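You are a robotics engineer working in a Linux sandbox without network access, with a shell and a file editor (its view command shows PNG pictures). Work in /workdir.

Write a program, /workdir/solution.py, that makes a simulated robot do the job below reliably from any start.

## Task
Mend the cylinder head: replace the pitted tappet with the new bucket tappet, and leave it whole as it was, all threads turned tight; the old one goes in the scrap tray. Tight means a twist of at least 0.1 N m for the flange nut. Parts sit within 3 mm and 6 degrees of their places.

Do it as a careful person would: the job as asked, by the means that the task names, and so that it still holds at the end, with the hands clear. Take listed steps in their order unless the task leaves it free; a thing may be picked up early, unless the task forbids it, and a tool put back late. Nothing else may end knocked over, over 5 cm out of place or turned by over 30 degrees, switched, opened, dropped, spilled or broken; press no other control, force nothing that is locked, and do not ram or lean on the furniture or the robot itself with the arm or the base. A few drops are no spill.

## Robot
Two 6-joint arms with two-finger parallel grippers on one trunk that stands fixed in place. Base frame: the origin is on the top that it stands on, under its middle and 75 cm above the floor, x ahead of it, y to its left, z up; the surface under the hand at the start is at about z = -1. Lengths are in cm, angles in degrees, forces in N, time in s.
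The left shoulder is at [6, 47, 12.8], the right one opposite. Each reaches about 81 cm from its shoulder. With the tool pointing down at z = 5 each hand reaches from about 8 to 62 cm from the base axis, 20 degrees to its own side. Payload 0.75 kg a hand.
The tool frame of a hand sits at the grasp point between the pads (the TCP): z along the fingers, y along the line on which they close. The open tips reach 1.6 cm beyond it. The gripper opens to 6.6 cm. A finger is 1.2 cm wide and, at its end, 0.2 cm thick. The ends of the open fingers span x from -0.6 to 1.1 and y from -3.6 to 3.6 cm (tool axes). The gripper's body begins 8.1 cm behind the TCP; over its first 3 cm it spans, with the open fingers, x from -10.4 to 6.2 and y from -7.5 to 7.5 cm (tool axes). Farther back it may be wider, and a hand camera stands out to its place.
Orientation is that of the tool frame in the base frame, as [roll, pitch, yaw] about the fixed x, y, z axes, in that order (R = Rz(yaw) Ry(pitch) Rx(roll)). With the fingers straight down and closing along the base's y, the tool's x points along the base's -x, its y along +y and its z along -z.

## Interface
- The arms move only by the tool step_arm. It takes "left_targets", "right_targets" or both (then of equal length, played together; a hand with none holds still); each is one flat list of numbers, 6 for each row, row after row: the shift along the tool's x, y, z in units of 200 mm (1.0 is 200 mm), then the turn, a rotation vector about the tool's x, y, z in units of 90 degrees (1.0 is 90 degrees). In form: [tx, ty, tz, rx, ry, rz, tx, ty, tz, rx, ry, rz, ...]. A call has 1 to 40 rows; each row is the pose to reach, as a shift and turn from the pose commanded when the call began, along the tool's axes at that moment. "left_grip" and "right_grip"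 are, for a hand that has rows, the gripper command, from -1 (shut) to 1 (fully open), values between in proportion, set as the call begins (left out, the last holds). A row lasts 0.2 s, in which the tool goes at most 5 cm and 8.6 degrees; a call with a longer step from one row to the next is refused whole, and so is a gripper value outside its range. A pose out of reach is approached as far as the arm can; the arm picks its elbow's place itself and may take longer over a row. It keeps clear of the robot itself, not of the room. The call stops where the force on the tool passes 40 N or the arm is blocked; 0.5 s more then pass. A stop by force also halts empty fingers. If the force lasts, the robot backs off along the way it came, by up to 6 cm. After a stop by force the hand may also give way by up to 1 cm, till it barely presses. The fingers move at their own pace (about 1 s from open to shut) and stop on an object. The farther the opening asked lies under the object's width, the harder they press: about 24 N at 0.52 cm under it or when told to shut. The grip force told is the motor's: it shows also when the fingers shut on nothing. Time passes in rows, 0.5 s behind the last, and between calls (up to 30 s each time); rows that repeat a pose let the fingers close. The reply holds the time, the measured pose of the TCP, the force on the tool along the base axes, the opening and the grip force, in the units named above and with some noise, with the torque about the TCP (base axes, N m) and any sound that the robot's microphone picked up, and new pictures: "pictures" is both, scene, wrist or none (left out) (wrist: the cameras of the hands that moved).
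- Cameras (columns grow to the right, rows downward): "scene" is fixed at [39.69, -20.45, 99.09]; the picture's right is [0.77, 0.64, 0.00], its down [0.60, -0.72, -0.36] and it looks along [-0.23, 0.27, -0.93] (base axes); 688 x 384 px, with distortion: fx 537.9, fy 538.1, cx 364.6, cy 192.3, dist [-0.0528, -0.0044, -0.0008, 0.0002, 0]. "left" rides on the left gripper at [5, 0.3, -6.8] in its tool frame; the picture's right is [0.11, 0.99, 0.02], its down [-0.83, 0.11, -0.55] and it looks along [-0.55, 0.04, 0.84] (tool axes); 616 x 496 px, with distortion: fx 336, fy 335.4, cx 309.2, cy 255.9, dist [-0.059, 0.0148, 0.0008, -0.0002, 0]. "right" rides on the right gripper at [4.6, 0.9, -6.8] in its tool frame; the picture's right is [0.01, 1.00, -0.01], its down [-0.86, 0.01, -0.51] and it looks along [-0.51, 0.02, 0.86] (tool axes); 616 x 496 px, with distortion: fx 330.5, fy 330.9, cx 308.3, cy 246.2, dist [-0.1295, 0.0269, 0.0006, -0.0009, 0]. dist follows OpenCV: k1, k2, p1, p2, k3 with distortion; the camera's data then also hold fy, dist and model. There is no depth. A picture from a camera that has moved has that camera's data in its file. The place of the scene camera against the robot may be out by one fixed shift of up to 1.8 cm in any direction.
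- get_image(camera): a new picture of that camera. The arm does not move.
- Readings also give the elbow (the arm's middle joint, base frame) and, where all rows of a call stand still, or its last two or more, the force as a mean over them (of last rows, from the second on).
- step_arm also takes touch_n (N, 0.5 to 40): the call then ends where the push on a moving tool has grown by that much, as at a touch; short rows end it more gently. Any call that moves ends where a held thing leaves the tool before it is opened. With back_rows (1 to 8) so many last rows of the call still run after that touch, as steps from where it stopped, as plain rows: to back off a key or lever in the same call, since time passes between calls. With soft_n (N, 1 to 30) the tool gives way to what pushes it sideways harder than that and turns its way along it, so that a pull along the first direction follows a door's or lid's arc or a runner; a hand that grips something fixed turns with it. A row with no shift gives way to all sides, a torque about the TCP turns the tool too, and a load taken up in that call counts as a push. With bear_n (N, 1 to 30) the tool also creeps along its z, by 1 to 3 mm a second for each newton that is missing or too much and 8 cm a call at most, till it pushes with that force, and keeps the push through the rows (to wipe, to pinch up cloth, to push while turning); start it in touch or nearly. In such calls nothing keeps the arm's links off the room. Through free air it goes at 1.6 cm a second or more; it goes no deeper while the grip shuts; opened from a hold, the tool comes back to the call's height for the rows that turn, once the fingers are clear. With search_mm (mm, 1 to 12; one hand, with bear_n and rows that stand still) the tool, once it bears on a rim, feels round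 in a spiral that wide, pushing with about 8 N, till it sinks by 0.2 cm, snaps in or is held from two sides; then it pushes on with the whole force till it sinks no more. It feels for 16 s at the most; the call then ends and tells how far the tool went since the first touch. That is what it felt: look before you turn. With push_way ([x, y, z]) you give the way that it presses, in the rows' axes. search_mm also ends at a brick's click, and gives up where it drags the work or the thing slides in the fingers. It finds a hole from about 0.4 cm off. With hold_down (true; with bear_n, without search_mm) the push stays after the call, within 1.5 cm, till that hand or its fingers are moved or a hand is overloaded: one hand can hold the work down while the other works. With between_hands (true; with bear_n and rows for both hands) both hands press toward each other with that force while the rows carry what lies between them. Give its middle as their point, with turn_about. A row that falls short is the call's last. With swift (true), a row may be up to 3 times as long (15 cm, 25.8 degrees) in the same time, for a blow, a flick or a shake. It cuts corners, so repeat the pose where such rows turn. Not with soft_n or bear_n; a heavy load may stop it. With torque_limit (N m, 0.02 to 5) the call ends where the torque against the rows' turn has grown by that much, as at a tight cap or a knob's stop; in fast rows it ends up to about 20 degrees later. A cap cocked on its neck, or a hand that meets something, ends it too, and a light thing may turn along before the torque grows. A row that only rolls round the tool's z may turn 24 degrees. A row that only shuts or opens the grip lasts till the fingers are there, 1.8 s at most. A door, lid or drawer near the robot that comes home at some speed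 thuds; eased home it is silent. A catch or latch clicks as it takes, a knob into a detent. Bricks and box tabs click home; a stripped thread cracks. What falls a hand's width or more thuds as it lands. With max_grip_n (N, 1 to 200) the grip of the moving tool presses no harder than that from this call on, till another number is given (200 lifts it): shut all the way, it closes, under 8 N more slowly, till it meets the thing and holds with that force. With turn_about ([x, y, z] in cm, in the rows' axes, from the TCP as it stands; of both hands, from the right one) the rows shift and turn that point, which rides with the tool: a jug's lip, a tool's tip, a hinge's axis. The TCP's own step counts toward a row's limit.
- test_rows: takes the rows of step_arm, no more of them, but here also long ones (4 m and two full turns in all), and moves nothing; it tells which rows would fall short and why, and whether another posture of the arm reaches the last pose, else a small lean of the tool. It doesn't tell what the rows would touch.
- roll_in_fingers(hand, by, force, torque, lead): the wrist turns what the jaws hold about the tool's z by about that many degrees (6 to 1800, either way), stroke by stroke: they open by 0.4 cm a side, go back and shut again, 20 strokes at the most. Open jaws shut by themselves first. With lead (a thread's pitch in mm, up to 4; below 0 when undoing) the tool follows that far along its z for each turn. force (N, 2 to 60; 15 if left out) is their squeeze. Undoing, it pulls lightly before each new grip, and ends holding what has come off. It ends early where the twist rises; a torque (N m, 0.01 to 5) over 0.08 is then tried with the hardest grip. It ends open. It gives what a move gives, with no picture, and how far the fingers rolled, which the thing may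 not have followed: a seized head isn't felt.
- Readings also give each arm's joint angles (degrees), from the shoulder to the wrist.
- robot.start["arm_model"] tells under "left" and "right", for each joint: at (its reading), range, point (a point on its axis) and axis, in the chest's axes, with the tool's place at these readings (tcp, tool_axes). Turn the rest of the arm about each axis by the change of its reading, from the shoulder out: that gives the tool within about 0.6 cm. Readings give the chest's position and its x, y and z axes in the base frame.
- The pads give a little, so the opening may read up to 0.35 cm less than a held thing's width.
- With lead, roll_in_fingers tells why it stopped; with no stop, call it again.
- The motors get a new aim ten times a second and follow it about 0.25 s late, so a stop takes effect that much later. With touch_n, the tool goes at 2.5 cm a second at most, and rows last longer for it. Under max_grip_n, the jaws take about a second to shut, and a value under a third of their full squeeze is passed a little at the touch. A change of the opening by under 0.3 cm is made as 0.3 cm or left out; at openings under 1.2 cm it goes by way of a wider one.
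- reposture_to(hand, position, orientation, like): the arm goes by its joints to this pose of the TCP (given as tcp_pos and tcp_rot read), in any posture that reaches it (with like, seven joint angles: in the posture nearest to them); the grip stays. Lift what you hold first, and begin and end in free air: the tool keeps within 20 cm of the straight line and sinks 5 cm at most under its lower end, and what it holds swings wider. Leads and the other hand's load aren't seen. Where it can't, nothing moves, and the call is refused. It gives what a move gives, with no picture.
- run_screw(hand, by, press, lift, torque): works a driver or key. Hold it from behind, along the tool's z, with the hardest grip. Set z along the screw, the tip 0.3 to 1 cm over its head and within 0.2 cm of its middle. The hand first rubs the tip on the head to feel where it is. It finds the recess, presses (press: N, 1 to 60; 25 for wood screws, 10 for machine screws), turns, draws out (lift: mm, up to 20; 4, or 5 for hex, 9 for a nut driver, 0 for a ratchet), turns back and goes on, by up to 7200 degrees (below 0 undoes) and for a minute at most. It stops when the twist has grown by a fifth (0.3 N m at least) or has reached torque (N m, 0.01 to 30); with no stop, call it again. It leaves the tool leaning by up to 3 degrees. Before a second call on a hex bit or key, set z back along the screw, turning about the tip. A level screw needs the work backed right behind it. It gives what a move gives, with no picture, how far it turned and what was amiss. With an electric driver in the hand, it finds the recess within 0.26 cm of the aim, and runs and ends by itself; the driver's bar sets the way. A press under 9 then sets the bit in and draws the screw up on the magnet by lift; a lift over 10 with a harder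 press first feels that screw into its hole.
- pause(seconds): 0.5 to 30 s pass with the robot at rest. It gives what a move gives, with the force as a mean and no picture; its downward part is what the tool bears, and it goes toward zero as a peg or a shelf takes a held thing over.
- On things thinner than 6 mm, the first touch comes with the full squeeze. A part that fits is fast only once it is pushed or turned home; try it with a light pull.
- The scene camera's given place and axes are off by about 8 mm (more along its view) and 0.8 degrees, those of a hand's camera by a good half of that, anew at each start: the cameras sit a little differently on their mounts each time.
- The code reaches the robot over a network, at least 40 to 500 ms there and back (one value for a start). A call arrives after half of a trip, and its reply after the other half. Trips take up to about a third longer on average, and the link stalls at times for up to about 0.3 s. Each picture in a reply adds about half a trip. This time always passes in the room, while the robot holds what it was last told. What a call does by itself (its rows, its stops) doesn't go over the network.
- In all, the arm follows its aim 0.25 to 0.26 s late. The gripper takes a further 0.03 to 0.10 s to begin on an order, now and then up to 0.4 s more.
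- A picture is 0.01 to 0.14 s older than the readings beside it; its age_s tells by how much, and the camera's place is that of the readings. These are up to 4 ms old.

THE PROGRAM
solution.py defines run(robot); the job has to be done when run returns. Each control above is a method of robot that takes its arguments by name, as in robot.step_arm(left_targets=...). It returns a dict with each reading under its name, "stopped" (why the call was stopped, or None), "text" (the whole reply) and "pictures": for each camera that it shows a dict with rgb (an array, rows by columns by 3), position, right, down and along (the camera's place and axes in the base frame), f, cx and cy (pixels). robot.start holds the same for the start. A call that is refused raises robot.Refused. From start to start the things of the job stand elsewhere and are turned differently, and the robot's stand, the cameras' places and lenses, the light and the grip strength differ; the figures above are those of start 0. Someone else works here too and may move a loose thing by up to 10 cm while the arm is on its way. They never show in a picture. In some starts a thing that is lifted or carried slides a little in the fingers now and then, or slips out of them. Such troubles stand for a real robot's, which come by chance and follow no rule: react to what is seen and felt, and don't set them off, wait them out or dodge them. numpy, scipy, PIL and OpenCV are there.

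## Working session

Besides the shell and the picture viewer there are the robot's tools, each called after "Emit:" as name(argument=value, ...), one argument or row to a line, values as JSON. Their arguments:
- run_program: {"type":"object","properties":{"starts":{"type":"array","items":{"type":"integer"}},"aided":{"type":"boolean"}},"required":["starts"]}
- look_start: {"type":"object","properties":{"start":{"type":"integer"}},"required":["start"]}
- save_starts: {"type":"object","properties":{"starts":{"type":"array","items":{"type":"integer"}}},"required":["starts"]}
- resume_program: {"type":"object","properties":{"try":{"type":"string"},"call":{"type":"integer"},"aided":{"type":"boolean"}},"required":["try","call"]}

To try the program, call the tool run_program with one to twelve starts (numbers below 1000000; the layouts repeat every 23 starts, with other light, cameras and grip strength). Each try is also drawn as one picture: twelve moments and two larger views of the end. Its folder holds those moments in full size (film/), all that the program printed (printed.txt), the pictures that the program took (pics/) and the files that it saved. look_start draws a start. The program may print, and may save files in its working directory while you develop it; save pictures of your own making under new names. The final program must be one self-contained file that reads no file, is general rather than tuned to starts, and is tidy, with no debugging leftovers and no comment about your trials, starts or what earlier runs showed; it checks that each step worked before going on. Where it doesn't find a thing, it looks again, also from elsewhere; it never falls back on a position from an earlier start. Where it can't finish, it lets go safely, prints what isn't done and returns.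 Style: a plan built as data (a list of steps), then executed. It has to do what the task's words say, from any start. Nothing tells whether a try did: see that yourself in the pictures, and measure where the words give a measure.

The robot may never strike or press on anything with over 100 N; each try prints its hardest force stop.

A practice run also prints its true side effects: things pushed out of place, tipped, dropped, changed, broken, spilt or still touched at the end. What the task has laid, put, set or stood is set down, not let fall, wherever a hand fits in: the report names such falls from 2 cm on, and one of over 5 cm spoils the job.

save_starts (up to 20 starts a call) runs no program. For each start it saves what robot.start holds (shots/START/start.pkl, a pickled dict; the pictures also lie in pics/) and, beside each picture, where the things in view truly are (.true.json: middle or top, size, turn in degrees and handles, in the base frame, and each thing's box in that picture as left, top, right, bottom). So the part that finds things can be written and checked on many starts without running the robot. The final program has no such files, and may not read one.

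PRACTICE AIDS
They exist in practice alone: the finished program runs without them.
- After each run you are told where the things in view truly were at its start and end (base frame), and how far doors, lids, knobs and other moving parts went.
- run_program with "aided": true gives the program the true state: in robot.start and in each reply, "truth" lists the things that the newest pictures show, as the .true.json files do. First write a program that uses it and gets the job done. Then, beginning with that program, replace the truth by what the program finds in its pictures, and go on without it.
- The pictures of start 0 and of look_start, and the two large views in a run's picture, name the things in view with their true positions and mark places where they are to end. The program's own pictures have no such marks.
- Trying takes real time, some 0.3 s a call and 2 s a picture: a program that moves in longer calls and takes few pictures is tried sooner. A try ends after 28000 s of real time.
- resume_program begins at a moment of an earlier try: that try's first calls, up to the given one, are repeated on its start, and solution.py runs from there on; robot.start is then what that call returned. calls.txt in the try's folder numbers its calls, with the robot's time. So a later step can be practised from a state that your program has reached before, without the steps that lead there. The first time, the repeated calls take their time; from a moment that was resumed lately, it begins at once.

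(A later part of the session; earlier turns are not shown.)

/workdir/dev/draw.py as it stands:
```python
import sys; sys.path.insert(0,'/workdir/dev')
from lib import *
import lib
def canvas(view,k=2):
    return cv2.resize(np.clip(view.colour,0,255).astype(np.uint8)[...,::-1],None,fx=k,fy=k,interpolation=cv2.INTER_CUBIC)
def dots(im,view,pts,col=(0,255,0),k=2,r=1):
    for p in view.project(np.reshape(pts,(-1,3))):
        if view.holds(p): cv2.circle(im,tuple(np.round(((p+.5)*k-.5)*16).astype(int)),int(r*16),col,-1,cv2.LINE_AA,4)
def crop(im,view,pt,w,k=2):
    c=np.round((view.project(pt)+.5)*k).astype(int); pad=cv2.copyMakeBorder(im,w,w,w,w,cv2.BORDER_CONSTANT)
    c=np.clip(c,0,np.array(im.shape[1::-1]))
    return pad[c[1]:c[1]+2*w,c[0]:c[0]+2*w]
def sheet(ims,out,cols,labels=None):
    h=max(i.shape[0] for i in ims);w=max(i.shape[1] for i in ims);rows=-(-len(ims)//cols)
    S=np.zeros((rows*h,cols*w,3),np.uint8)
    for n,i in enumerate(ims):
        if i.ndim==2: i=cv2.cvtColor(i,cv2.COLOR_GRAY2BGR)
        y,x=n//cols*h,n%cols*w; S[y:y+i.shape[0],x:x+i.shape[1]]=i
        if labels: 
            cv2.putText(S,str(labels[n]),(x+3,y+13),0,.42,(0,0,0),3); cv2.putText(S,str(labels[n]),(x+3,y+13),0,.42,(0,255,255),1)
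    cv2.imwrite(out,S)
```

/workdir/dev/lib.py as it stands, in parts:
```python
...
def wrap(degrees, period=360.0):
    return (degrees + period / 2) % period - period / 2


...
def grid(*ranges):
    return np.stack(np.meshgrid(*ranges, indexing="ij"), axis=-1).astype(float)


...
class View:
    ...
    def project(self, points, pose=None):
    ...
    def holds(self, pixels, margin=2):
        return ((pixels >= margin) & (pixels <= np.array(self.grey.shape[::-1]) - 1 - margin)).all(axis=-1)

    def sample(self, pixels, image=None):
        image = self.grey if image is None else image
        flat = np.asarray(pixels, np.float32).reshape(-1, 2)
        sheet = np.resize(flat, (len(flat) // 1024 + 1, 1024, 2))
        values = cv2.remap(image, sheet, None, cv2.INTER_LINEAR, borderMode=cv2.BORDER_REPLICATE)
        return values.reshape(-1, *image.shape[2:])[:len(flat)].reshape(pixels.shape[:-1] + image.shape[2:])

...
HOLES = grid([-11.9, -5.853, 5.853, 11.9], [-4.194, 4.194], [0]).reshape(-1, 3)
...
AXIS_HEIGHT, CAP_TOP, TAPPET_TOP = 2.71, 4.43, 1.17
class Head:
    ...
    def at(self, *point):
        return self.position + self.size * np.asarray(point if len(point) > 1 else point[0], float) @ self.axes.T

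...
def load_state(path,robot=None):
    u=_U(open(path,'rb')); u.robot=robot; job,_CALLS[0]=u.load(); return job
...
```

Emit:
run_program(
  starts=[0,13,14,15,16,17,18,19,20,21,22],
  aided=true,
)

```text
start 0: the program ran to its end; ended at 77 s after 29 calls; force stops 0; side effects: none; picture: runs/018_start0/film.png
truly, at the start (base frame, cm): bucket tappet middle [13.3, -15.1, 7.9], turned 93.0 degrees; bucket tappet middle [13.1, -11.4, 7.9], turned 93.0 degrees; bucket tappet middle [29.9, 6.3, 0.3], turned 49.0 degrees; bucket tappet middle [12.5, 1.7, 7.9], turned 93.0 degrees; bucket tappet middle [12.4, 5.4, 7.9], turned 93.0 degrees; camshaft middle [12.9, -6.4, 10.8], turned 93.0 degrees; cam bearing cap middle [13.0, -9.1, 11.5], turned 93.0 degrees; cam bearing cap middle [12.6, -0.6, 11.5], turned 93.0 degrees; flange nut middle [15.1, -9.0, 13.2], turned -100.0 degrees; flange nut middle [10.9, -9.1, 13.1], turned -119.0 degrees; flange nut middle [14.7, -0.5, 13.0], turned 93.0 degrees; flange nut middle [10.5, -0.7, 13.0], turned 93.0 degrees; pitted tappet middle [12.7, -3.0, 7.9], turned 93.0 degrees; scrap tray top [8.6, 18.5, -0.6], turned 167.0 degrees; camshaft rest middle [24.3, -37.2, 1.1], turned 73.0 degrees; red scrap tray middle [8.6, 18.5, 0.3], turned -13.0 degrees
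truly, at the end (base frame, cm): bucket tappet middle [13.3, -15.1, 7.9], turned 93.0 degrees; bucket tappet middle [13.1, -11.4, 7.9], turned 93.0 degrees; bucket tappet middle [12.9, -6.7, 7.9], turned 93.0 degrees; bucket tappet middle [29.9, 6.3, 0.3], turned 49.0 degrees; bucket tappet middle [12.5, 1.7, 7.9], turned 93.0 degrees; bucket tappet middle [12.4, 5.4, 7.9], turned 93.0 degrees; camshaft middle [12.9, -6.4, 10.8], turned 93.0 degrees; cam bearing cap middle [13.0, -9.1, 11.5], turned 93.0 degrees; cam bearing cap middle [12.6, -0.6, 11.5], turned 93.0 degrees; flange nut middle [15.1, -9.0, 13.2], turned -100.0 degrees; flange nut middle [10.9, -9.1, 13.1], turned -119.0 degrees; flange nut middle [14.7, -0.5, 13.0], turned 93.0 degrees; flange nut middle [10.5, -0.7, 13.0], turned 93.0 degrees; pitted tappet middle [12.7, -3.0, 7.9], turned 93.0 degrees; scrap tray top [8.6, 18.5, -0.6], turned 167.0 degrees; camshaft rest middle [24.3, -37.2, 1.1], turned 73.0 degrees

start 13: the program ran to its end; ended at 79 s after 29 calls; force stops 0; side effects: none; picture: runs/018_start13/film.png
truly, at the start (base frame, cm): 
truly, at the end (base frame, cm):

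start 14: the program ran to its end; ended at 71 s after 29 calls; force stops 0; side effects: none; picture: runs/018_start14/film.png
truly, at the start (base frame, cm): bucket tappet middle [14.5, 4.6, 9.1], turned -90.0 degrees; bucket tappet middle [4.4, -26.4, 1.2], turned -151.0 degrees; bucket tappet middle [14.4, -12.8, 9.1], turned -90.0 degrees; bucket tappet middle [14.4, -16.5, 9.1], turned -90.0 degrees; camshaft middle [14.5, -4.4, 12.1], turned -90.0 degrees; cam bearing cap middle [14.5, -1.6, 12.9], turned -90.0 degrees; cam bearing cap middle [14.4, -10.3, 12.9], turned -90.0 degrees; flange nut middle [12.3, -1.6, 14.4], turned -90.0 degrees; flange nut middle [16.7, -1.6, 14.5], turned 116.0 degrees; flange nut middle [12.3, -10.3, 14.5], turned 109.0 degrees; flange nut middle [16.6, -10.3, 14.4], turned -90.0 degrees; pitted tappet middle [14.5, -4.1, 9.1], turned -90.0 degrees; scrap tray top [15.1, -28.6, 0.3], turned -13.0 degrees; red scrap tray middle [15.1, -28.6, 1.2], turned 167.0 degrees; cylinder head leaflet middle [34.9, -5.6, 14.0], turned -90.0 degrees
truly, at the end (base frame, cm): bucket tappet middle [14.5, 4.6, 9.1], turned -90.0 degrees; bucket tappet middle [14.5, 0.9, 9.1], turned -90.0 degrees; bucket tappet middle [4.4, -26.4, 1.2], turned -151.0 degrees; bucket tappet middle [14.5, -7.8, 9.1], turned -90.0 degrees; bucket tappet middle [14.4, -12.8, 9.1], turned -90.0 degrees; bucket tappet middle [14.4, -16.5, 9.1], turned -90.0 degrees; camshaft middle [14.5, -4.4, 12.1], turned -90.0 degrees; cam bearing cap middle [14.5, -1.6, 12.9], turned -90.0 degrees; cam bearing cap middle [14.4, -10.3, 12.9], turned -90.0 degrees; flange nut middle [12.3, -1.6, 14.4], turned -90.0 degrees; flange nut middle [16.7, -1.6, 14.5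], turned 116.0 degrees; flange nut middle [12.3, -10.3, 14.5], turned 109.0 degrees; flange nut middle [16.6, -10.3, 14.4], turned -90.0 degrees; pitted tappet middle [14.5, -4.1, 9.1], turned -90.0 degrees; scrap tray top [15.1, -28.6, 0.3], turned -13.0 degrees; red scrap tray middle [15.1, -28.6, 1.2], turned 167.0 degrees

start 15: the program ran to its end; ended at 71 s after 28 calls; force stops 0; side effects: none; picture: runs/018_start15/film.png
truly, at the start (base frame, cm): bucket tappet middle [15.7, -17.7, 8.2], turned 86.0 degrees; bucket tappet middle [16.3, -9.1, 8.2], turned 86.0 degrees; bucket tappet middle [28.6, 1.5, 0.4], turned 63.0 degrees; bucket tappet middle [16.9, -0.5, 8.2], turned 86.0 degrees; bucket tappet middle [17.2, 3.2, 8.2], turned 86.0 degrees; camshaft middle [16.3, -8.8, 11.2], turned 86.0 degrees; cam bearing cap middle [16.2, -11.5, 11.9], turned 86.0 degrees; cam bearing cap middle [16.8, -3.0, 11.9], turned 86.0 degrees; flange nut middle [18.3, -11.7, 13.4], turned 86.0 degrees; flange nut middle [14.0, -11.4, 13.4], turned 86.0 degrees; flange nut middle [18.9, -3.1, 13.6], turned -100.0 degrees; flange nut middle [14.6, -2.8, 13.6], turned -100.0 degrees; scrap tray top [15.1, 19.4, -0.5], turned 105.0 degrees; red scrap tray middle [15.1, 19.4, 0.3], turned -75.0 degrees; camshaft rest middle [22.7, -38.8, 1.1], turned 44.0 degrees
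truly, at the end (base frame, cm): bucket tappet middle [15.7, -17.7, 8.2], turned 86.0 degrees; bucket tappet middle [16.0, -14.0, 8.2], turned 86.0 degrees; bucket tappet middle [16.3, -9.1, 8.2], turned 86.0 degrees; bucket tappet middle [28.6, 1.5, 0.4], turned 63.0 degrees; bucket tappet middle [16.9, -0.5, 8.2], turned 86.0 degrees; bucket tappet middle [17.2, 3.2, 8.2], turned 86.0 degrees; camshaft middle [16.3, -8.8, 11.2], turned 86.0 degrees; cam bearing cap middle [16.2, -11.5, 11.9], turned 86.0 degrees; cam bearing cap middle [16.8, -3.0, 11.9], turned 86.0 degrees; flange nut middle [18.3, -11.7, 13.4], turned 86.0 degrees; flange nut middle [14.0, -11.4, 13.4], turned 86.0 degrees; flange nut middle [18.9, -3.1, 13.6], turned -100.0 degrees; flange nut middle [14.6, -2.8, 13.6], turned -100.0 degrees; scrap tray top [15.1, 19.4, -0.5], turned 105.0 degrees; camshaft rest middle [22.7, -38.8, 1.1], turned 44.0 degrees; red scrap tray middle [15.1, 19.4, 0.3], turned -75.0 degrees

start 16: the program ran to its end; ended at 75 s after 29 calls; force stops 0; side effects: none; picture: runs/018_start16/film.png
truly, at the start (base frame, cm): bucket tappet middle [17.5, 2.4, 8.2], turned -93.0 degrees; bucket tappet middle [17.3, -1.4, 8.2], turned -93.0 degrees; bucket tappet middle [17.0, -6.3, 8.2], turned -93.0 degrees; bucket tappet middle [16.9, -10.1, 8.2], turned -93.0 degrees; bucket tappet middle [4.7, -29.6, 0.3], turned -73.0 degrees; bucket tappet middle [16.4, -18.8, 8.2], turned -93.0 degrees; camshaft middle [17.0, -6.6, 11.2], turned -93.0 degrees; cam bearing cap middle [17.2, -3.9, 12.0], turned -93.0 degrees; cam bearing cap middle [16.7, -12.6, 12.0], turned -93.0 degrees; flange nut middle [15.0, -3.7, 13.5], turned -93.0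 degrees; flange nut middle [19.3, -4.0, 13.7], turned -177.0 degrees; flange nut middle [14.6, -12.5, 13.5], turned -93.0 degrees; flange nut middle [18.9, -12.7, 13.5], turned -93.0 degrees; pitted tappet middle [16.6, -15.0, 8.2], turned -93.0 degrees; scrap tray top [20.6, -33.1, -0.6], turned -50.0 degrees; cylinder head leaflet middle [38.7, -21.7, 11.7], turned -88.0 degrees
truly, at the end (base frame, cm): bucket tappet middle [17.5, 2.4, 8.2], turned -93.0 degrees; bucket tappet middle [17.3, -1.4, 8.2], turned -93.0 degrees; bucket tappet middle [16.9, -10.1, 8.2], turned -93.0 degrees; bucket tappet middle [4.7, -29.6, 0.3], turned -73.0 degrees; bucket tappet middle [16.4, -18.8, 8.2], turned -93.0 degrees; camshaft middle [17.0, -6.6, 11.2], turned -93.0 degrees; cam bearing cap middle [17.2, -3.9, 12.0], turned -93.0 degrees; cam bearing cap middle [16.7, -12.6, 12.0], turned -93.0 degrees; flange nut middle [15.0, -3.7, 13.5], turned -93.0 degrees; flange nut middle [19.3, -4.0, 13.7], turned -177.0 degrees; flange nut middle [14.6, -12.5, 13.5], turned -93.0 degrees; flange nut middle [18.9, -12.7, 13.5], turned -93.0 degrees; pitted tappet middle [16.6, -15.0, 8.2], turned -93.0 degrees; scrap tray top [20.6, -33.1, -0.6], turned -50.0 degrees; red scrap tray middle [20.6, -33.1, 0.2], turned 130.0 degrees; cylinder head leaflet middle [38.7, -21.7, 11.7], turned -88.0 degrees

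start 17: the program ran to its end; ended at 71 s after 28 calls; force stops 0; side effects: none; picture: runs/018_start17/film.png
truly, at the start (base frame, cm): bucket tappet middle [12.9, -16.7, 8.4], turned 87.0 degrees; bucket tappet middle [13.1, -13.1, 8.4], turned 87.0 degrees; bucket tappet middle [16.0, 29.7, 0.9], turned -119.0 degrees; bucket tappet middle [13.6, -4.8, 8.4], turned 87.0 degrees; bucket tappet middle [13.9, -0.1, 8.4], turned 87.0 degrees; camshaft middle [13.4, -8.1, 11.3], turned 87.0 degrees; cam bearing cap middle [13.2, -10.7, 12.0], turned 87.0 degrees; cam bearing cap middle [13.7, -2.4, 12.0], turned 87.0 degrees; flange nut middle [15.3, -10.9, 13.6], turned 67.0 degrees; flange nut middle [11.2, -10.6, 13.7], turned 109.0 degrees; flange nut middle [15.8, -2.6, 13.5], turned 87.0 degrees; flange nut middle [11.6, -2.3, 13.5], turned 87.0 degrees; scrap tray top [11.4, 16.6, 0.0], turned 133.0 degrees; camshaft rest middle [21.0, -37.4, 1.6], turned 36.0 degrees
truly, at the end (base frame, cm): bucket tappet middle [12.9, -16.7, 8.4], turned 87.0 degrees; bucket tappet middle [13.1, -13.1, 8.4], turned 87.0 degrees; bucket tappet middle [16.0, 29.7, 0.9], turned -119.0 degrees; bucket tappet middle [13.6, -4.8, 8.4], turned 87.0 degrees; bucket tappet middle [13.9, -0.1, 8.4], turned 87.0 degrees; bucket tappet middle [14.1, 3.5, 8.4], turned 87.0 degrees; camshaft middle [13.4, -8.1, 11.3], turned 87.0 degrees; cam bearing cap middle [13.2, -10.7, 12.0], turned 87.0 degrees; cam bearing cap middle [13.7, -2.4, 12.0], turned 87.0 degrees; flange nut middle [15.3, -10.9, 13.6], turned 67.0 degrees; flange nut middle [11.2, -10.6, 13.7], turned 109.0 degrees; flange nut middle [15.8, -2.6, 13.5], turned 87.0 degrees; flange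 nut middle [11.6, -2.3, 13.5], turned 87.0 degrees; pitted tappet middle [13.4, -8.4, 8.4], turned 87.0 degrees; scrap tray top [11.4, 16.6, 0.0], turned 133.0 degrees; camshaft rest middle [21.0, -37.4, 1.6], turned 36.0 degrees

start 18: the program ran to its end; ended at 75 s after 28 calls; force stops 0; side effects: none; picture: runs/018_start18/film.png
truly, at the start (base frame, cm): bucket tappet middle [14.1, -13.5, 8.7], turned 88.0 degrees; bucket tappet middle [14.2, -9.7, 8.7], turned 88.0 degrees; bucket tappet middle [14.6, -1.0, 8.7], turned 88.0 degrees; bucket tappet middle [31.3, 18.1, 0.7], turned 122.0 degrees; camshaft middle [14.4, -4.5, 11.7], turned 88.0 degrees; cam bearing cap middle [14.3, -7.2, 12.4], turned 88.0 degrees; cam bearing cap middle [14.7, 1.5, 12.4], turned 88.0 degrees; flange nut middle [16.5, -7.3, 14.0], turned 88.0 degrees; flange nut middle [12.2, -7.2, 14.1], turned 14.0 degrees; flange nut middle [16.9, 1.4, 14.0], turned 88.0 degrees; pitted tappet middle [14.9, 7.7, 8.7], turned 88.0 degrees; scrap tray top [17.9, 27.5, -0.2], turned -82.0 degrees; red scrap tray middle [17.9, 27.5, 0.7], turned 98.0 degrees; camshaft rest middle [29.3, -35.4, 1.4], turned 80.0 degrees
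truly, at the end (base frame, cm): bucket tappet middle [14.1, -13.5, 8.7], turned 88.0 degrees; bucket tappet middle [14.2, -9.7, 8.7], turned 88.0 degrees; bucket tappet middle [14.4, -4.8, 8.7], turned 88.0 degrees; bucket tappet middle [14.6, -1.0, 8.7], turned 88.0 degrees; bucket tappet middle [14.8, 4.0, 8.7], turned 88.0 degrees; bucket tappet middle [31.3, 18.1, 0.7], turned 122.0 degrees; camshaft middle [14.4, -4.5, 11.7], turned 88.0 degrees; cam bearing cap middle [14.3, -7.2, 12.4], turned 88.0 degrees; cam bearing cap middle [14.7, 1.5, 12.4], turned 88.0 degrees; flange nut middle [16.5, -7.3, 14.0], turned 88.0 degrees; flange nut middle [12.2, -7.2, 14.1], turned 14.0 degrees; flange nut middle [16.9, 1.4, 14.0], turned 88.0 degrees; flange nut middle [12.5, 1.6, 14.0], turned 88.0 degrees; pitted tappet middle [14.9, 7.7, 8.7], turned 88.0 degrees; scrap tray top [17.9, 27.5, -0.2], turned -82.0 degrees; camshaft rest middle [29.3, -35.4, 1.4], turned 80.0 degrees

start 19: the program ran to its end; ended at 81 s after 29 calls; force stops 0; side effects: none; picture: runs/018_start19/film.png
truly, at the start (base frame, cm): bucket tappet middle [16.5, -6.6, 8.0], turned -80.0 degrees; bucket tappet middle [3.4, -13.2, 0.6], turned -173.0 degrees; camshaft middle [15.9, -3.4, 10.8], turned -80.0 degrees; cam bearing cap middle [15.5, -0.9, 11.5], turned -80.0 degrees; cam bearing cap middle [16.9, -8.9, 11.5], turned -80.0 degrees; flange nut middle [13.5, -1.2, 13.0], turned -80.0 degrees; flange nut middle [17.5, -0.5, 13.2], turned -132.0 degrees; flange nut middle [14.8, -9.3, 13.1], turned -72.0 degrees; flange nut middle [18.9, -8.6, 13.0], turned -80.0 degrees; pitted tappet middle [17.3, -11.2, 8.0], turned -80.0 degrees; scrap tray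 top [11.0, -27.0, -0.2], turned -56.0 degrees; cylinder head leaflet middle [46.9, -12.9, 12.4], turned -93.0 degrees; red scrap tray middle [11.0, -27.0, 0.6], turned 124.0 degrees
truly, at the end (base frame, cm): bucket tappet middle [14.5, 4.9, 8.0], turned -80.0 degrees; bucket tappet middle [15.1, 1.4, 8.0], turned -80.0 degrees; bucket tappet middle [16.5, -6.6, 8.0], turned -80.0 degrees; bucket tappet middle [3.4, -13.2, 0.6], turned -173.0 degrees; camshaft middle [15.9, -3.4, 10.8], turned -80.0 degrees; cam bearing cap middle [15.5, -0.9, 11.5], turned -80.0 degrees; cam bearing cap middle [16.9, -8.9, 11.5], turned -80.0 degrees; flange nut middle [13.5, -1.2, 13.0], turned -80.0 degrees; flange nut middle [17.5, -0.5, 13.2], turned -132.0 degrees; flange nut middle [14.8, -9.3, 13.1], turned -72.0 degrees; flange nut middle [18.9, -8.6, 13.0], turned -80.0 degrees; pitted tappet middle [17.3, -11.2, 8.0], turned -80.0 degrees; scrap tray top [11.0, -27.0, -0.2], turned -56.0 degrees; red scrap tray middle [11.0, -27.0, 0.6], turned 124.0 degrees; cylinder head leaflet middle [46.9, -12.9, 12.4], turned -93.0 degrees; camshaft rest middle [-4.8, 19.7, 1.4], turned -75.0 degrees

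start 20: the program ran to its end; ended at 75 s after 29 calls; force stops 0; side effects: none; picture: runs/018_start20/film.png
truly, at the start (base frame, cm): bucket tappet middle [8.7, -32.9, 0.4], turned 56.0 degrees; bucket tappet middle [15.4, 1.0, 8.3], turned -82.0 degrees; bucket tappet middle [16.2, -3.9, 8.3], turned -82.0 degrees; bucket tappet middle [16.7, -7.6, 8.3], turned -82.0 degrees; bucket tappet middle [17.4, -12.5, 8.3], turned -82.0 degrees; bucket tappet middle [17.9, -16.2, 8.3], turned -82.0 degrees; camshaft middle [16.2, -4.2, 11.3], turned -82.0 degrees; cam bearing cap middle [15.8, -1.4, 12.1], turned -82.0 degrees; cam bearing cap middle [17.0, -10.1, 12.1], turned -82.0 degrees; flange nut middle [13.6, -1.7, 13.6], turned -82.0 degrees; flange nut middle [18.0, -1.1, 13.6], turned -82.0 degrees; flange nut middle [14.9, -10.4, 13.8], turned 61.0 degrees; flange nut middle [19.2, -9.7, 13.6], turned -82.0 degrees; pitted tappet middle [14.9, 4.8, 8.3], turned -82.0 degrees; scrap tray top [21.2, -26.8, -0.5], turned -90.0 degrees; red scrap tray middle [21.2, -26.8, 0.3], turned 90.0 degrees
truly, at the end (base frame, cm): bucket tappet middle [8.7, -32.9, 0.4], turned 56.0 degrees; bucket tappet middle [15.4, 1.0, 8.3], turned -82.0 degrees; bucket tappet middle [16.2, -3.9, 8.3], turned -82.0 degrees; bucket tappet middle [16.7, -7.6, 8.3], turned -82.0 degrees; bucket tappet middle [17.4, -12.5, 8.3], turned -82.0 degrees; bucket tappet middle [17.9, -16.2, 8.3], turned -82.0 degrees; camshaft middle [16.2, -4.2, 11.3], turned -82.0 degrees; cam bearing cap middle [15.8, -1.4, 12.1], turned -82.0 degrees; cam bearing cap middle [17.0, -10.1, 12.1], turned -82.0 degrees; flange nut middle [13.6, -1.7, 13.6], turned -82.0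 degrees; flange nut middle [18.0, -1.1, 13.6], turned -82.0 degrees; flange nut middle [14.9, -10.4, 13.8], turned 61.0 degrees; flange nut middle [19.2, -9.7, 13.6], turned -82.0 degrees; pitted tappet middle [14.9, 4.8, 8.3], turned -82.0 degrees; scrap tray top [21.2, -26.8, -0.5], turned -90.0 degrees; red scrap tray middle [21.2, -26.8, 0.3], turned 90.0 degrees

start 21: the program ran to its end; ended at 71 s after 28 calls; force stops 0; side effects: none; picture: runs/018_start21/film.png
truly, at the start (base frame, cm): bucket tappet middle [12.6, 9.7, 8.0], turned -86.0 degrees; bucket tappet middle [12.8, 6.2, 8.0], turned -86.0 degrees; bucket tappet middle [13.2, 1.5, 8.0], turned -86.0 degrees; bucket tappet middle [13.4, -2.0, 8.0], turned -86.0 degrees; bucket tappet middle [5.4, -24.3, 0.5], turned 38.0 degrees; camshaft middle [13.2, 1.2, 10.8], turned -86.0 degrees; cam bearing cap middle [13.0, 3.8, 11.5], turned -86.0 degrees; cam bearing cap middle [13.6, -4.4, 11.5], turned -86.0 degrees; flange nut middle [10.9, 3.7, 13.0], turned 128.0 degrees; flange nut middle [15.0, 4.0, 12.9], turned -86.0 degrees; flange nut middle [11.5, -4.5, 13.0], turned 37.0 degrees; flange nut middle [15.7, -4.2, 13.0], turned 27.0 degrees; pitted tappet middle [13.8, -6.7, 8.0], turned -86.0 degrees; scrap tray top [17.2, -23.9, -0.4], turned 85.0 degrees; red scrap tray middle [17.2, -23.9, 0.4], turned -95.0 degrees; cylinder head leaflet middle [39.3, 13.6, 12.9], turned -98.0 degrees
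truly, at the end (base frame, cm): bucket tappet middle [12.6, 9.7, 8.0], turned -86.0 degrees; bucket tappet middle [12.8, 6.2, 8.0], turned -86.0 degrees; bucket tappet middle [13.2, 1.5, 8.0], turned -86.0 degrees; bucket tappet middle [13.4, -2.0, 8.0], turned -86.0 degrees; bucket tappet middle [5.4, -24.3, 0.5], turned 38.0 degrees; camshaft middle [13.2, 1.2, 10.8], turned -86.0 degrees; cam bearing cap middle [13.0, 3.8, 11.5], turned -86.0 degrees; cam bearing cap middle [13.6, -4.4, 11.5], turned -86.0 degrees; flange nut middle [10.9, 3.7, 13.0], turned 128.0 degrees; flange nut middle [15.0, 4.0, 12.9], turned -86.0 degrees; flange nut middle [11.5, -4.5, 13.0], turned 37.0 degrees; flange nut middle [15.7, -4.2, 13.0], turned 27.0 degrees; pitted tappet middle [13.8, -6.7, 8.0], turned -86.0 degrees; scrap tray top [17.2, -23.9, -0.4], turned 85.0 degrees; red scrap tray middle [17.2, -23.9, 0.4], turned -95.0 degrees; cylinder head leaflet middle [39.3, 13.6, 12.9], turned -98.0 degrees

start 22: the program ran to its end; ended at 89 s after 28 calls; force stops 0; side effects: none; picture: runs/018_start22/film.png
truly, at the start (base frame, cm): bucket tappet middle [14.5, 2.4, 7.9], turned -97.0 degrees; bucket tappet middle [14.1, -1.1, 7.9], turned -97.0 degrees; bucket tappet middle [0.1, -23.9, 0.4], turned -27.0 degrees; bucket tappet middle [13.2, -9.3, 7.9], turned -97.0 degrees; bucket tappet middle [12.6, -13.9, 7.9], turned -97.0 degrees; camshaft middle [13.5, -6.0, 10.7], turned -97.0 degrees; cam bearing cap middle [13.8, -3.4, 11.5], turned -97.0 degrees; cam bearing cap middle [12.9, -11.6, 11.5], turned -97.0 degrees; flange nut middle [11.8, -3.2, 12.9], turned -97.0 degrees; flange nut middle [15.9, -3.7, 12.9], turned -97.0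 degrees; flange nut middle [10.8, -11.4, 12.9], turned -97.0 degrees; flange nut middle [14.9, -11.9, 13.1], turned 146.0 degrees; scrap tray top [17.1, -31.8, -0.4], turned 61.0 degrees; red scrap tray middle [17.1, -31.8, 0.4], turned -119.0 degrees; shampoo bottle middle [35.6, 79.5, 4.6], turned -97.0 degrees; polish bottle middle [28.2, 80.4, 4.6], turned -97.0 degrees
truly, at the end (base frame, cm): bucket tappet middle [14.5, 2.4, 7.9], turned -97.0 degrees; bucket tappet middle [14.1, -1.1, 7.9], turned -97.0 degrees; bucket tappet middle [0.1, -23.9, 0.4], turned -27.0 degrees; bucket tappet middle [13.2, -9.3, 7.9], turned -97.0 degrees; bucket tappet middle [12.6, -13.9, 7.9], turned -97.0 degrees; camshaft middle [13.5, -6.0, 10.7], turned -97.0 degrees; cam bearing cap middle [13.8, -3.4, 11.5], turned -97.0 degrees; cam bearing cap middle [12.9, -11.6, 11.5], turned -97.0 degrees; flange nut middle [11.8, -3.2, 12.9], turned -97.0 degrees; flange nut middle [15.9, -3.7, 12.9], turned -97.0 degrees; flange nut middle [10.8, -11.4, 12.9], turned -97.0 degrees; flange nut middle [14.9, -11.9, 13.1], turned 146.0 degrees; scrap tray top [17.1, -31.8, -0.4], turned 61.0 degrees; red scrap tray middle [17.1, -31.8, 0.4], turned -119.0 degrees; camshaft rest middle [2.6, 26.4, 1.1], turned -95.0 degrees; cylinder head leaflet middle [38.0, -1.2, 13.1], turned -87.0 degrees
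```

```bash
cd /workdir
cat > dev/data.py <<'EOF'
from draw import *
import glob
def load(k):
    d=glob.glob(f'/workdir/runs/01[78]_start{k}')[0]
    job=load_state(d+'/state.pkl'); T={}
    for n,name,kw,r in pickle.load(open(d+'/log.pkl','rb')):
        for t in r.get('truth') or []:
            T[(t['name'],tuple(t.get('centre') or t.get('top')))]=t
    return job,list(T.values())
EOF
cat > dev/t2.py <<'EOF'
from data import *
ims=[]
for k in range(23):
    job,T=load(k); h=job.head
    caps=np.array([t['centre'] for t in T if t['name']=='cam bearing cap']); cam=[t for t in T if t['name']=='camshaft'][0]
    c=h.at(0,0,(AXIS_HEIGHT+CAP_TOP)/2)
    res=[]
    for v,seen,px in job.calibration.sightings: res.append((v.project(h.at(HOLES[seen]))-px).ravel())
    print(k,'err',c-caps.mean(0),'yaw %.1f'%wrap(h.yaw-cam['yaw'],180),'s %.3f %.3f'%(h.size,cam['size'][0]/28.41),'n',[len(r)//2 for r in res],'rms %.2f max %.1f'%(np.std(np.concatenate(res)),np.abs(np.concatenate(res)).max()))
    G=grid(np.arange(50,-25,-.4),np.arange(55,-55,-.4),[h.bench])[:,:,0]
    st=[]
    for v in job.views:
        p=v.project(G); c=v.sample(p,v.colour); ok=v.holds(p)&(c.mean(-1)>60)
        st.append(np.where(ok[...,None],c,np.nan))
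    import warnings; warnings.simplefilter('ignore')
    ims.append(np.nan_to_num(np.nanmedian(st,0)).astype(np.uint8)[...,::-1])
sheet(ims,'view/a.png',5,list(range(23)))
EOF
python3 dev/t2.py
```

```text
0 err [-0.11  0.09 -0.06] yaw -1.0 s 0.983 0.982 n [6, 3, 2, 4, 3, 5, 5, 6, 2, 2, 3, 5, 5, 2] rms 0.36 max 1.1
1 err [-0.46  0.06  0.12] yaw 0.6 s 1.003 1.003 n [5, 2, 2, 4, 4, 5, 2, 5, 3, 2, 3, 5, 5, 4] rms 0.18 max 0.5
2 err [0.59 0.14 0.32] yaw 0.0 s 0.950 0.954 n [5, 3, 1, 2, 3, 3, 3, 7, 2, 2, 4, 4, 5, 2] rms 0.24 max 0.9
3 err [-0.4  -0.24  0.26] yaw -0.2 s 1.023 1.028 n [6, 2, 3, 4, 4, 5, 2, 5, 3, 3, 3, 6, 4, 4] rms 0.20 max 0.5
4 err [-0.07  0.18  0.06] yaw 1.1 s 0.999 1.003 n [5, 1, 1, 1, 3, 4, 2, 5, 6, 3, 3, 5, 4, 2] rms 0.22 max 0.7
5 err [-0.1   0.42  0.39] yaw 0.5 s 0.991 0.996 n [5, 4, 1, 4, 3, 5, 5, 5, 2, 2, 3, 3, 3, 2] rms 0.30 max 1.0
6 err [ 0.42 -0.11  0.2 ] yaw -0.1 s 0.945 0.950 n [5, 3, 1, 4, 4, 4, 3, 5, 5, 3, 2, 5, 5, 4] rms 0.25 max 0.6
7 err [ 0.06 -0.19  0.34] yaw -0.9 s 0.956 0.957 n [6, 3, 2, 3, 3, 5, 4, 5, 4, 3, 4, 3, 5, 4] rms 0.34 max 1.8
8 err [-0.47  0.24 -0.03] yaw 1.0 s 1.019 1.024 n [5, 4, 2, 3, 4, 5, 3, 6, 2, 2, 3, 2, 5, 3] rms 0.47 max 2.2
9 err [-0.7  -0.21  0.24] yaw -0.2 s 0.980 0.982 n [5, 1, 2, 3, 3, 4, 3, 6, 2, 3, 4, 5, 4, 2] rms 0.22 max 0.6
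10 err [0.41 0.3  0.09] yaw 0.7 s 0.986 0.993 n [5, 1, 2, 3, 2, 3, 2, 5, 2, 3, 3, 6, 6, 2] rms 0.25 max 0.7
11 err [0.16 0.12 0.29] yaw -0.3 s 0.948 0.954 n [6, 2, 2, 3, 2, 3, 2, 6, 2, 3, 3, 3, 4, 2] rms 0.34 max 1.0
12 err [ 0.19 -0.22  0.04] yaw -0.1 s 1.021 1.024 n [5, 4, 2, 3, 3, 2, 4, 6, 2, 1, 3, 2, 3, 2] rms 0.17 max 0.5
13 err [ 0.1  -0.17  0.16] yaw -0.5 s 0.970 0.971 n [6, 4, 2, 3, 3, 3, 4, 5, 3, 2, 2, 2, 3, 3] rms 0.27 max 0.7
14 err [-0.46  0.1   0.23] yaw 0.1 s 1.009 1.014 n [6, 3, 2, 2, 4, 4, 3, 7, 3, 2, 3, 5, 4, 3] rms 0.30 max 0.8
15 err [ 0.08 -0.12  0.  ] yaw -0.2 s 1.005 1.003 n [5, 3, 2, 4, 4, 5, 3, 6, 5, 2, 3, 6, 7, 4] rms 0.21 max 0.7
16 err [-0.06  0.17  0.18] yaw 0.7 s 1.011 1.017 n [5, 6, 2, 3, 3, 5, 5, 5, 3, 3, 3, 6, 5, 3] rms 0.26 max 0.7
17 err [-0.46 -0.29 -0.02] yaw -0.8 s 0.971 0.971 n [7, 2, 2, 4, 4, 5, 2, 6, 2, 2, 3, 5, 6, 4] rms 0.20 max 0.6
18 err [0.29 0.1  0.4 ] yaw 0.6 s 1.014 1.021 n [6, 2, 2, 3, 3, 4, 2, 5, 1, 2, 3, 4, 4, 2] rms 0.17 max 0.4
19 err [0.58 0.18 0.24] yaw -0.7 s 0.952 0.954 n [5, 1, 2, 3, 3, 4, 2, 5, 4, 2, 3, 5, 5, 2] rms 0.26 max 0.8
20 err [-0.05  0.16 -0.11] yaw 0.8 s 1.017 1.017 n [5, 2, 2, 2, 3, 5, 4, 6, 3, 3, 2, 3, 4, 3] rms 0.25 max 1.0
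21 err [ 0.3   0.21 -0.11] yaw -0.6 s 0.960 0.961 n [5, 2, 2, 3, 3, 4, 2, 7, 4, 2, 4, 4, 5, 6] rms 0.21 max 0.7
22 err [-0.45  0.21  0.17] yaw 0.5 s 0.962 0.964 n [7, 5, 3, 4, 4, 5, 7, 5, 4, 3, 3, 6, 5, 5] rms 0.21 max 0.7
```

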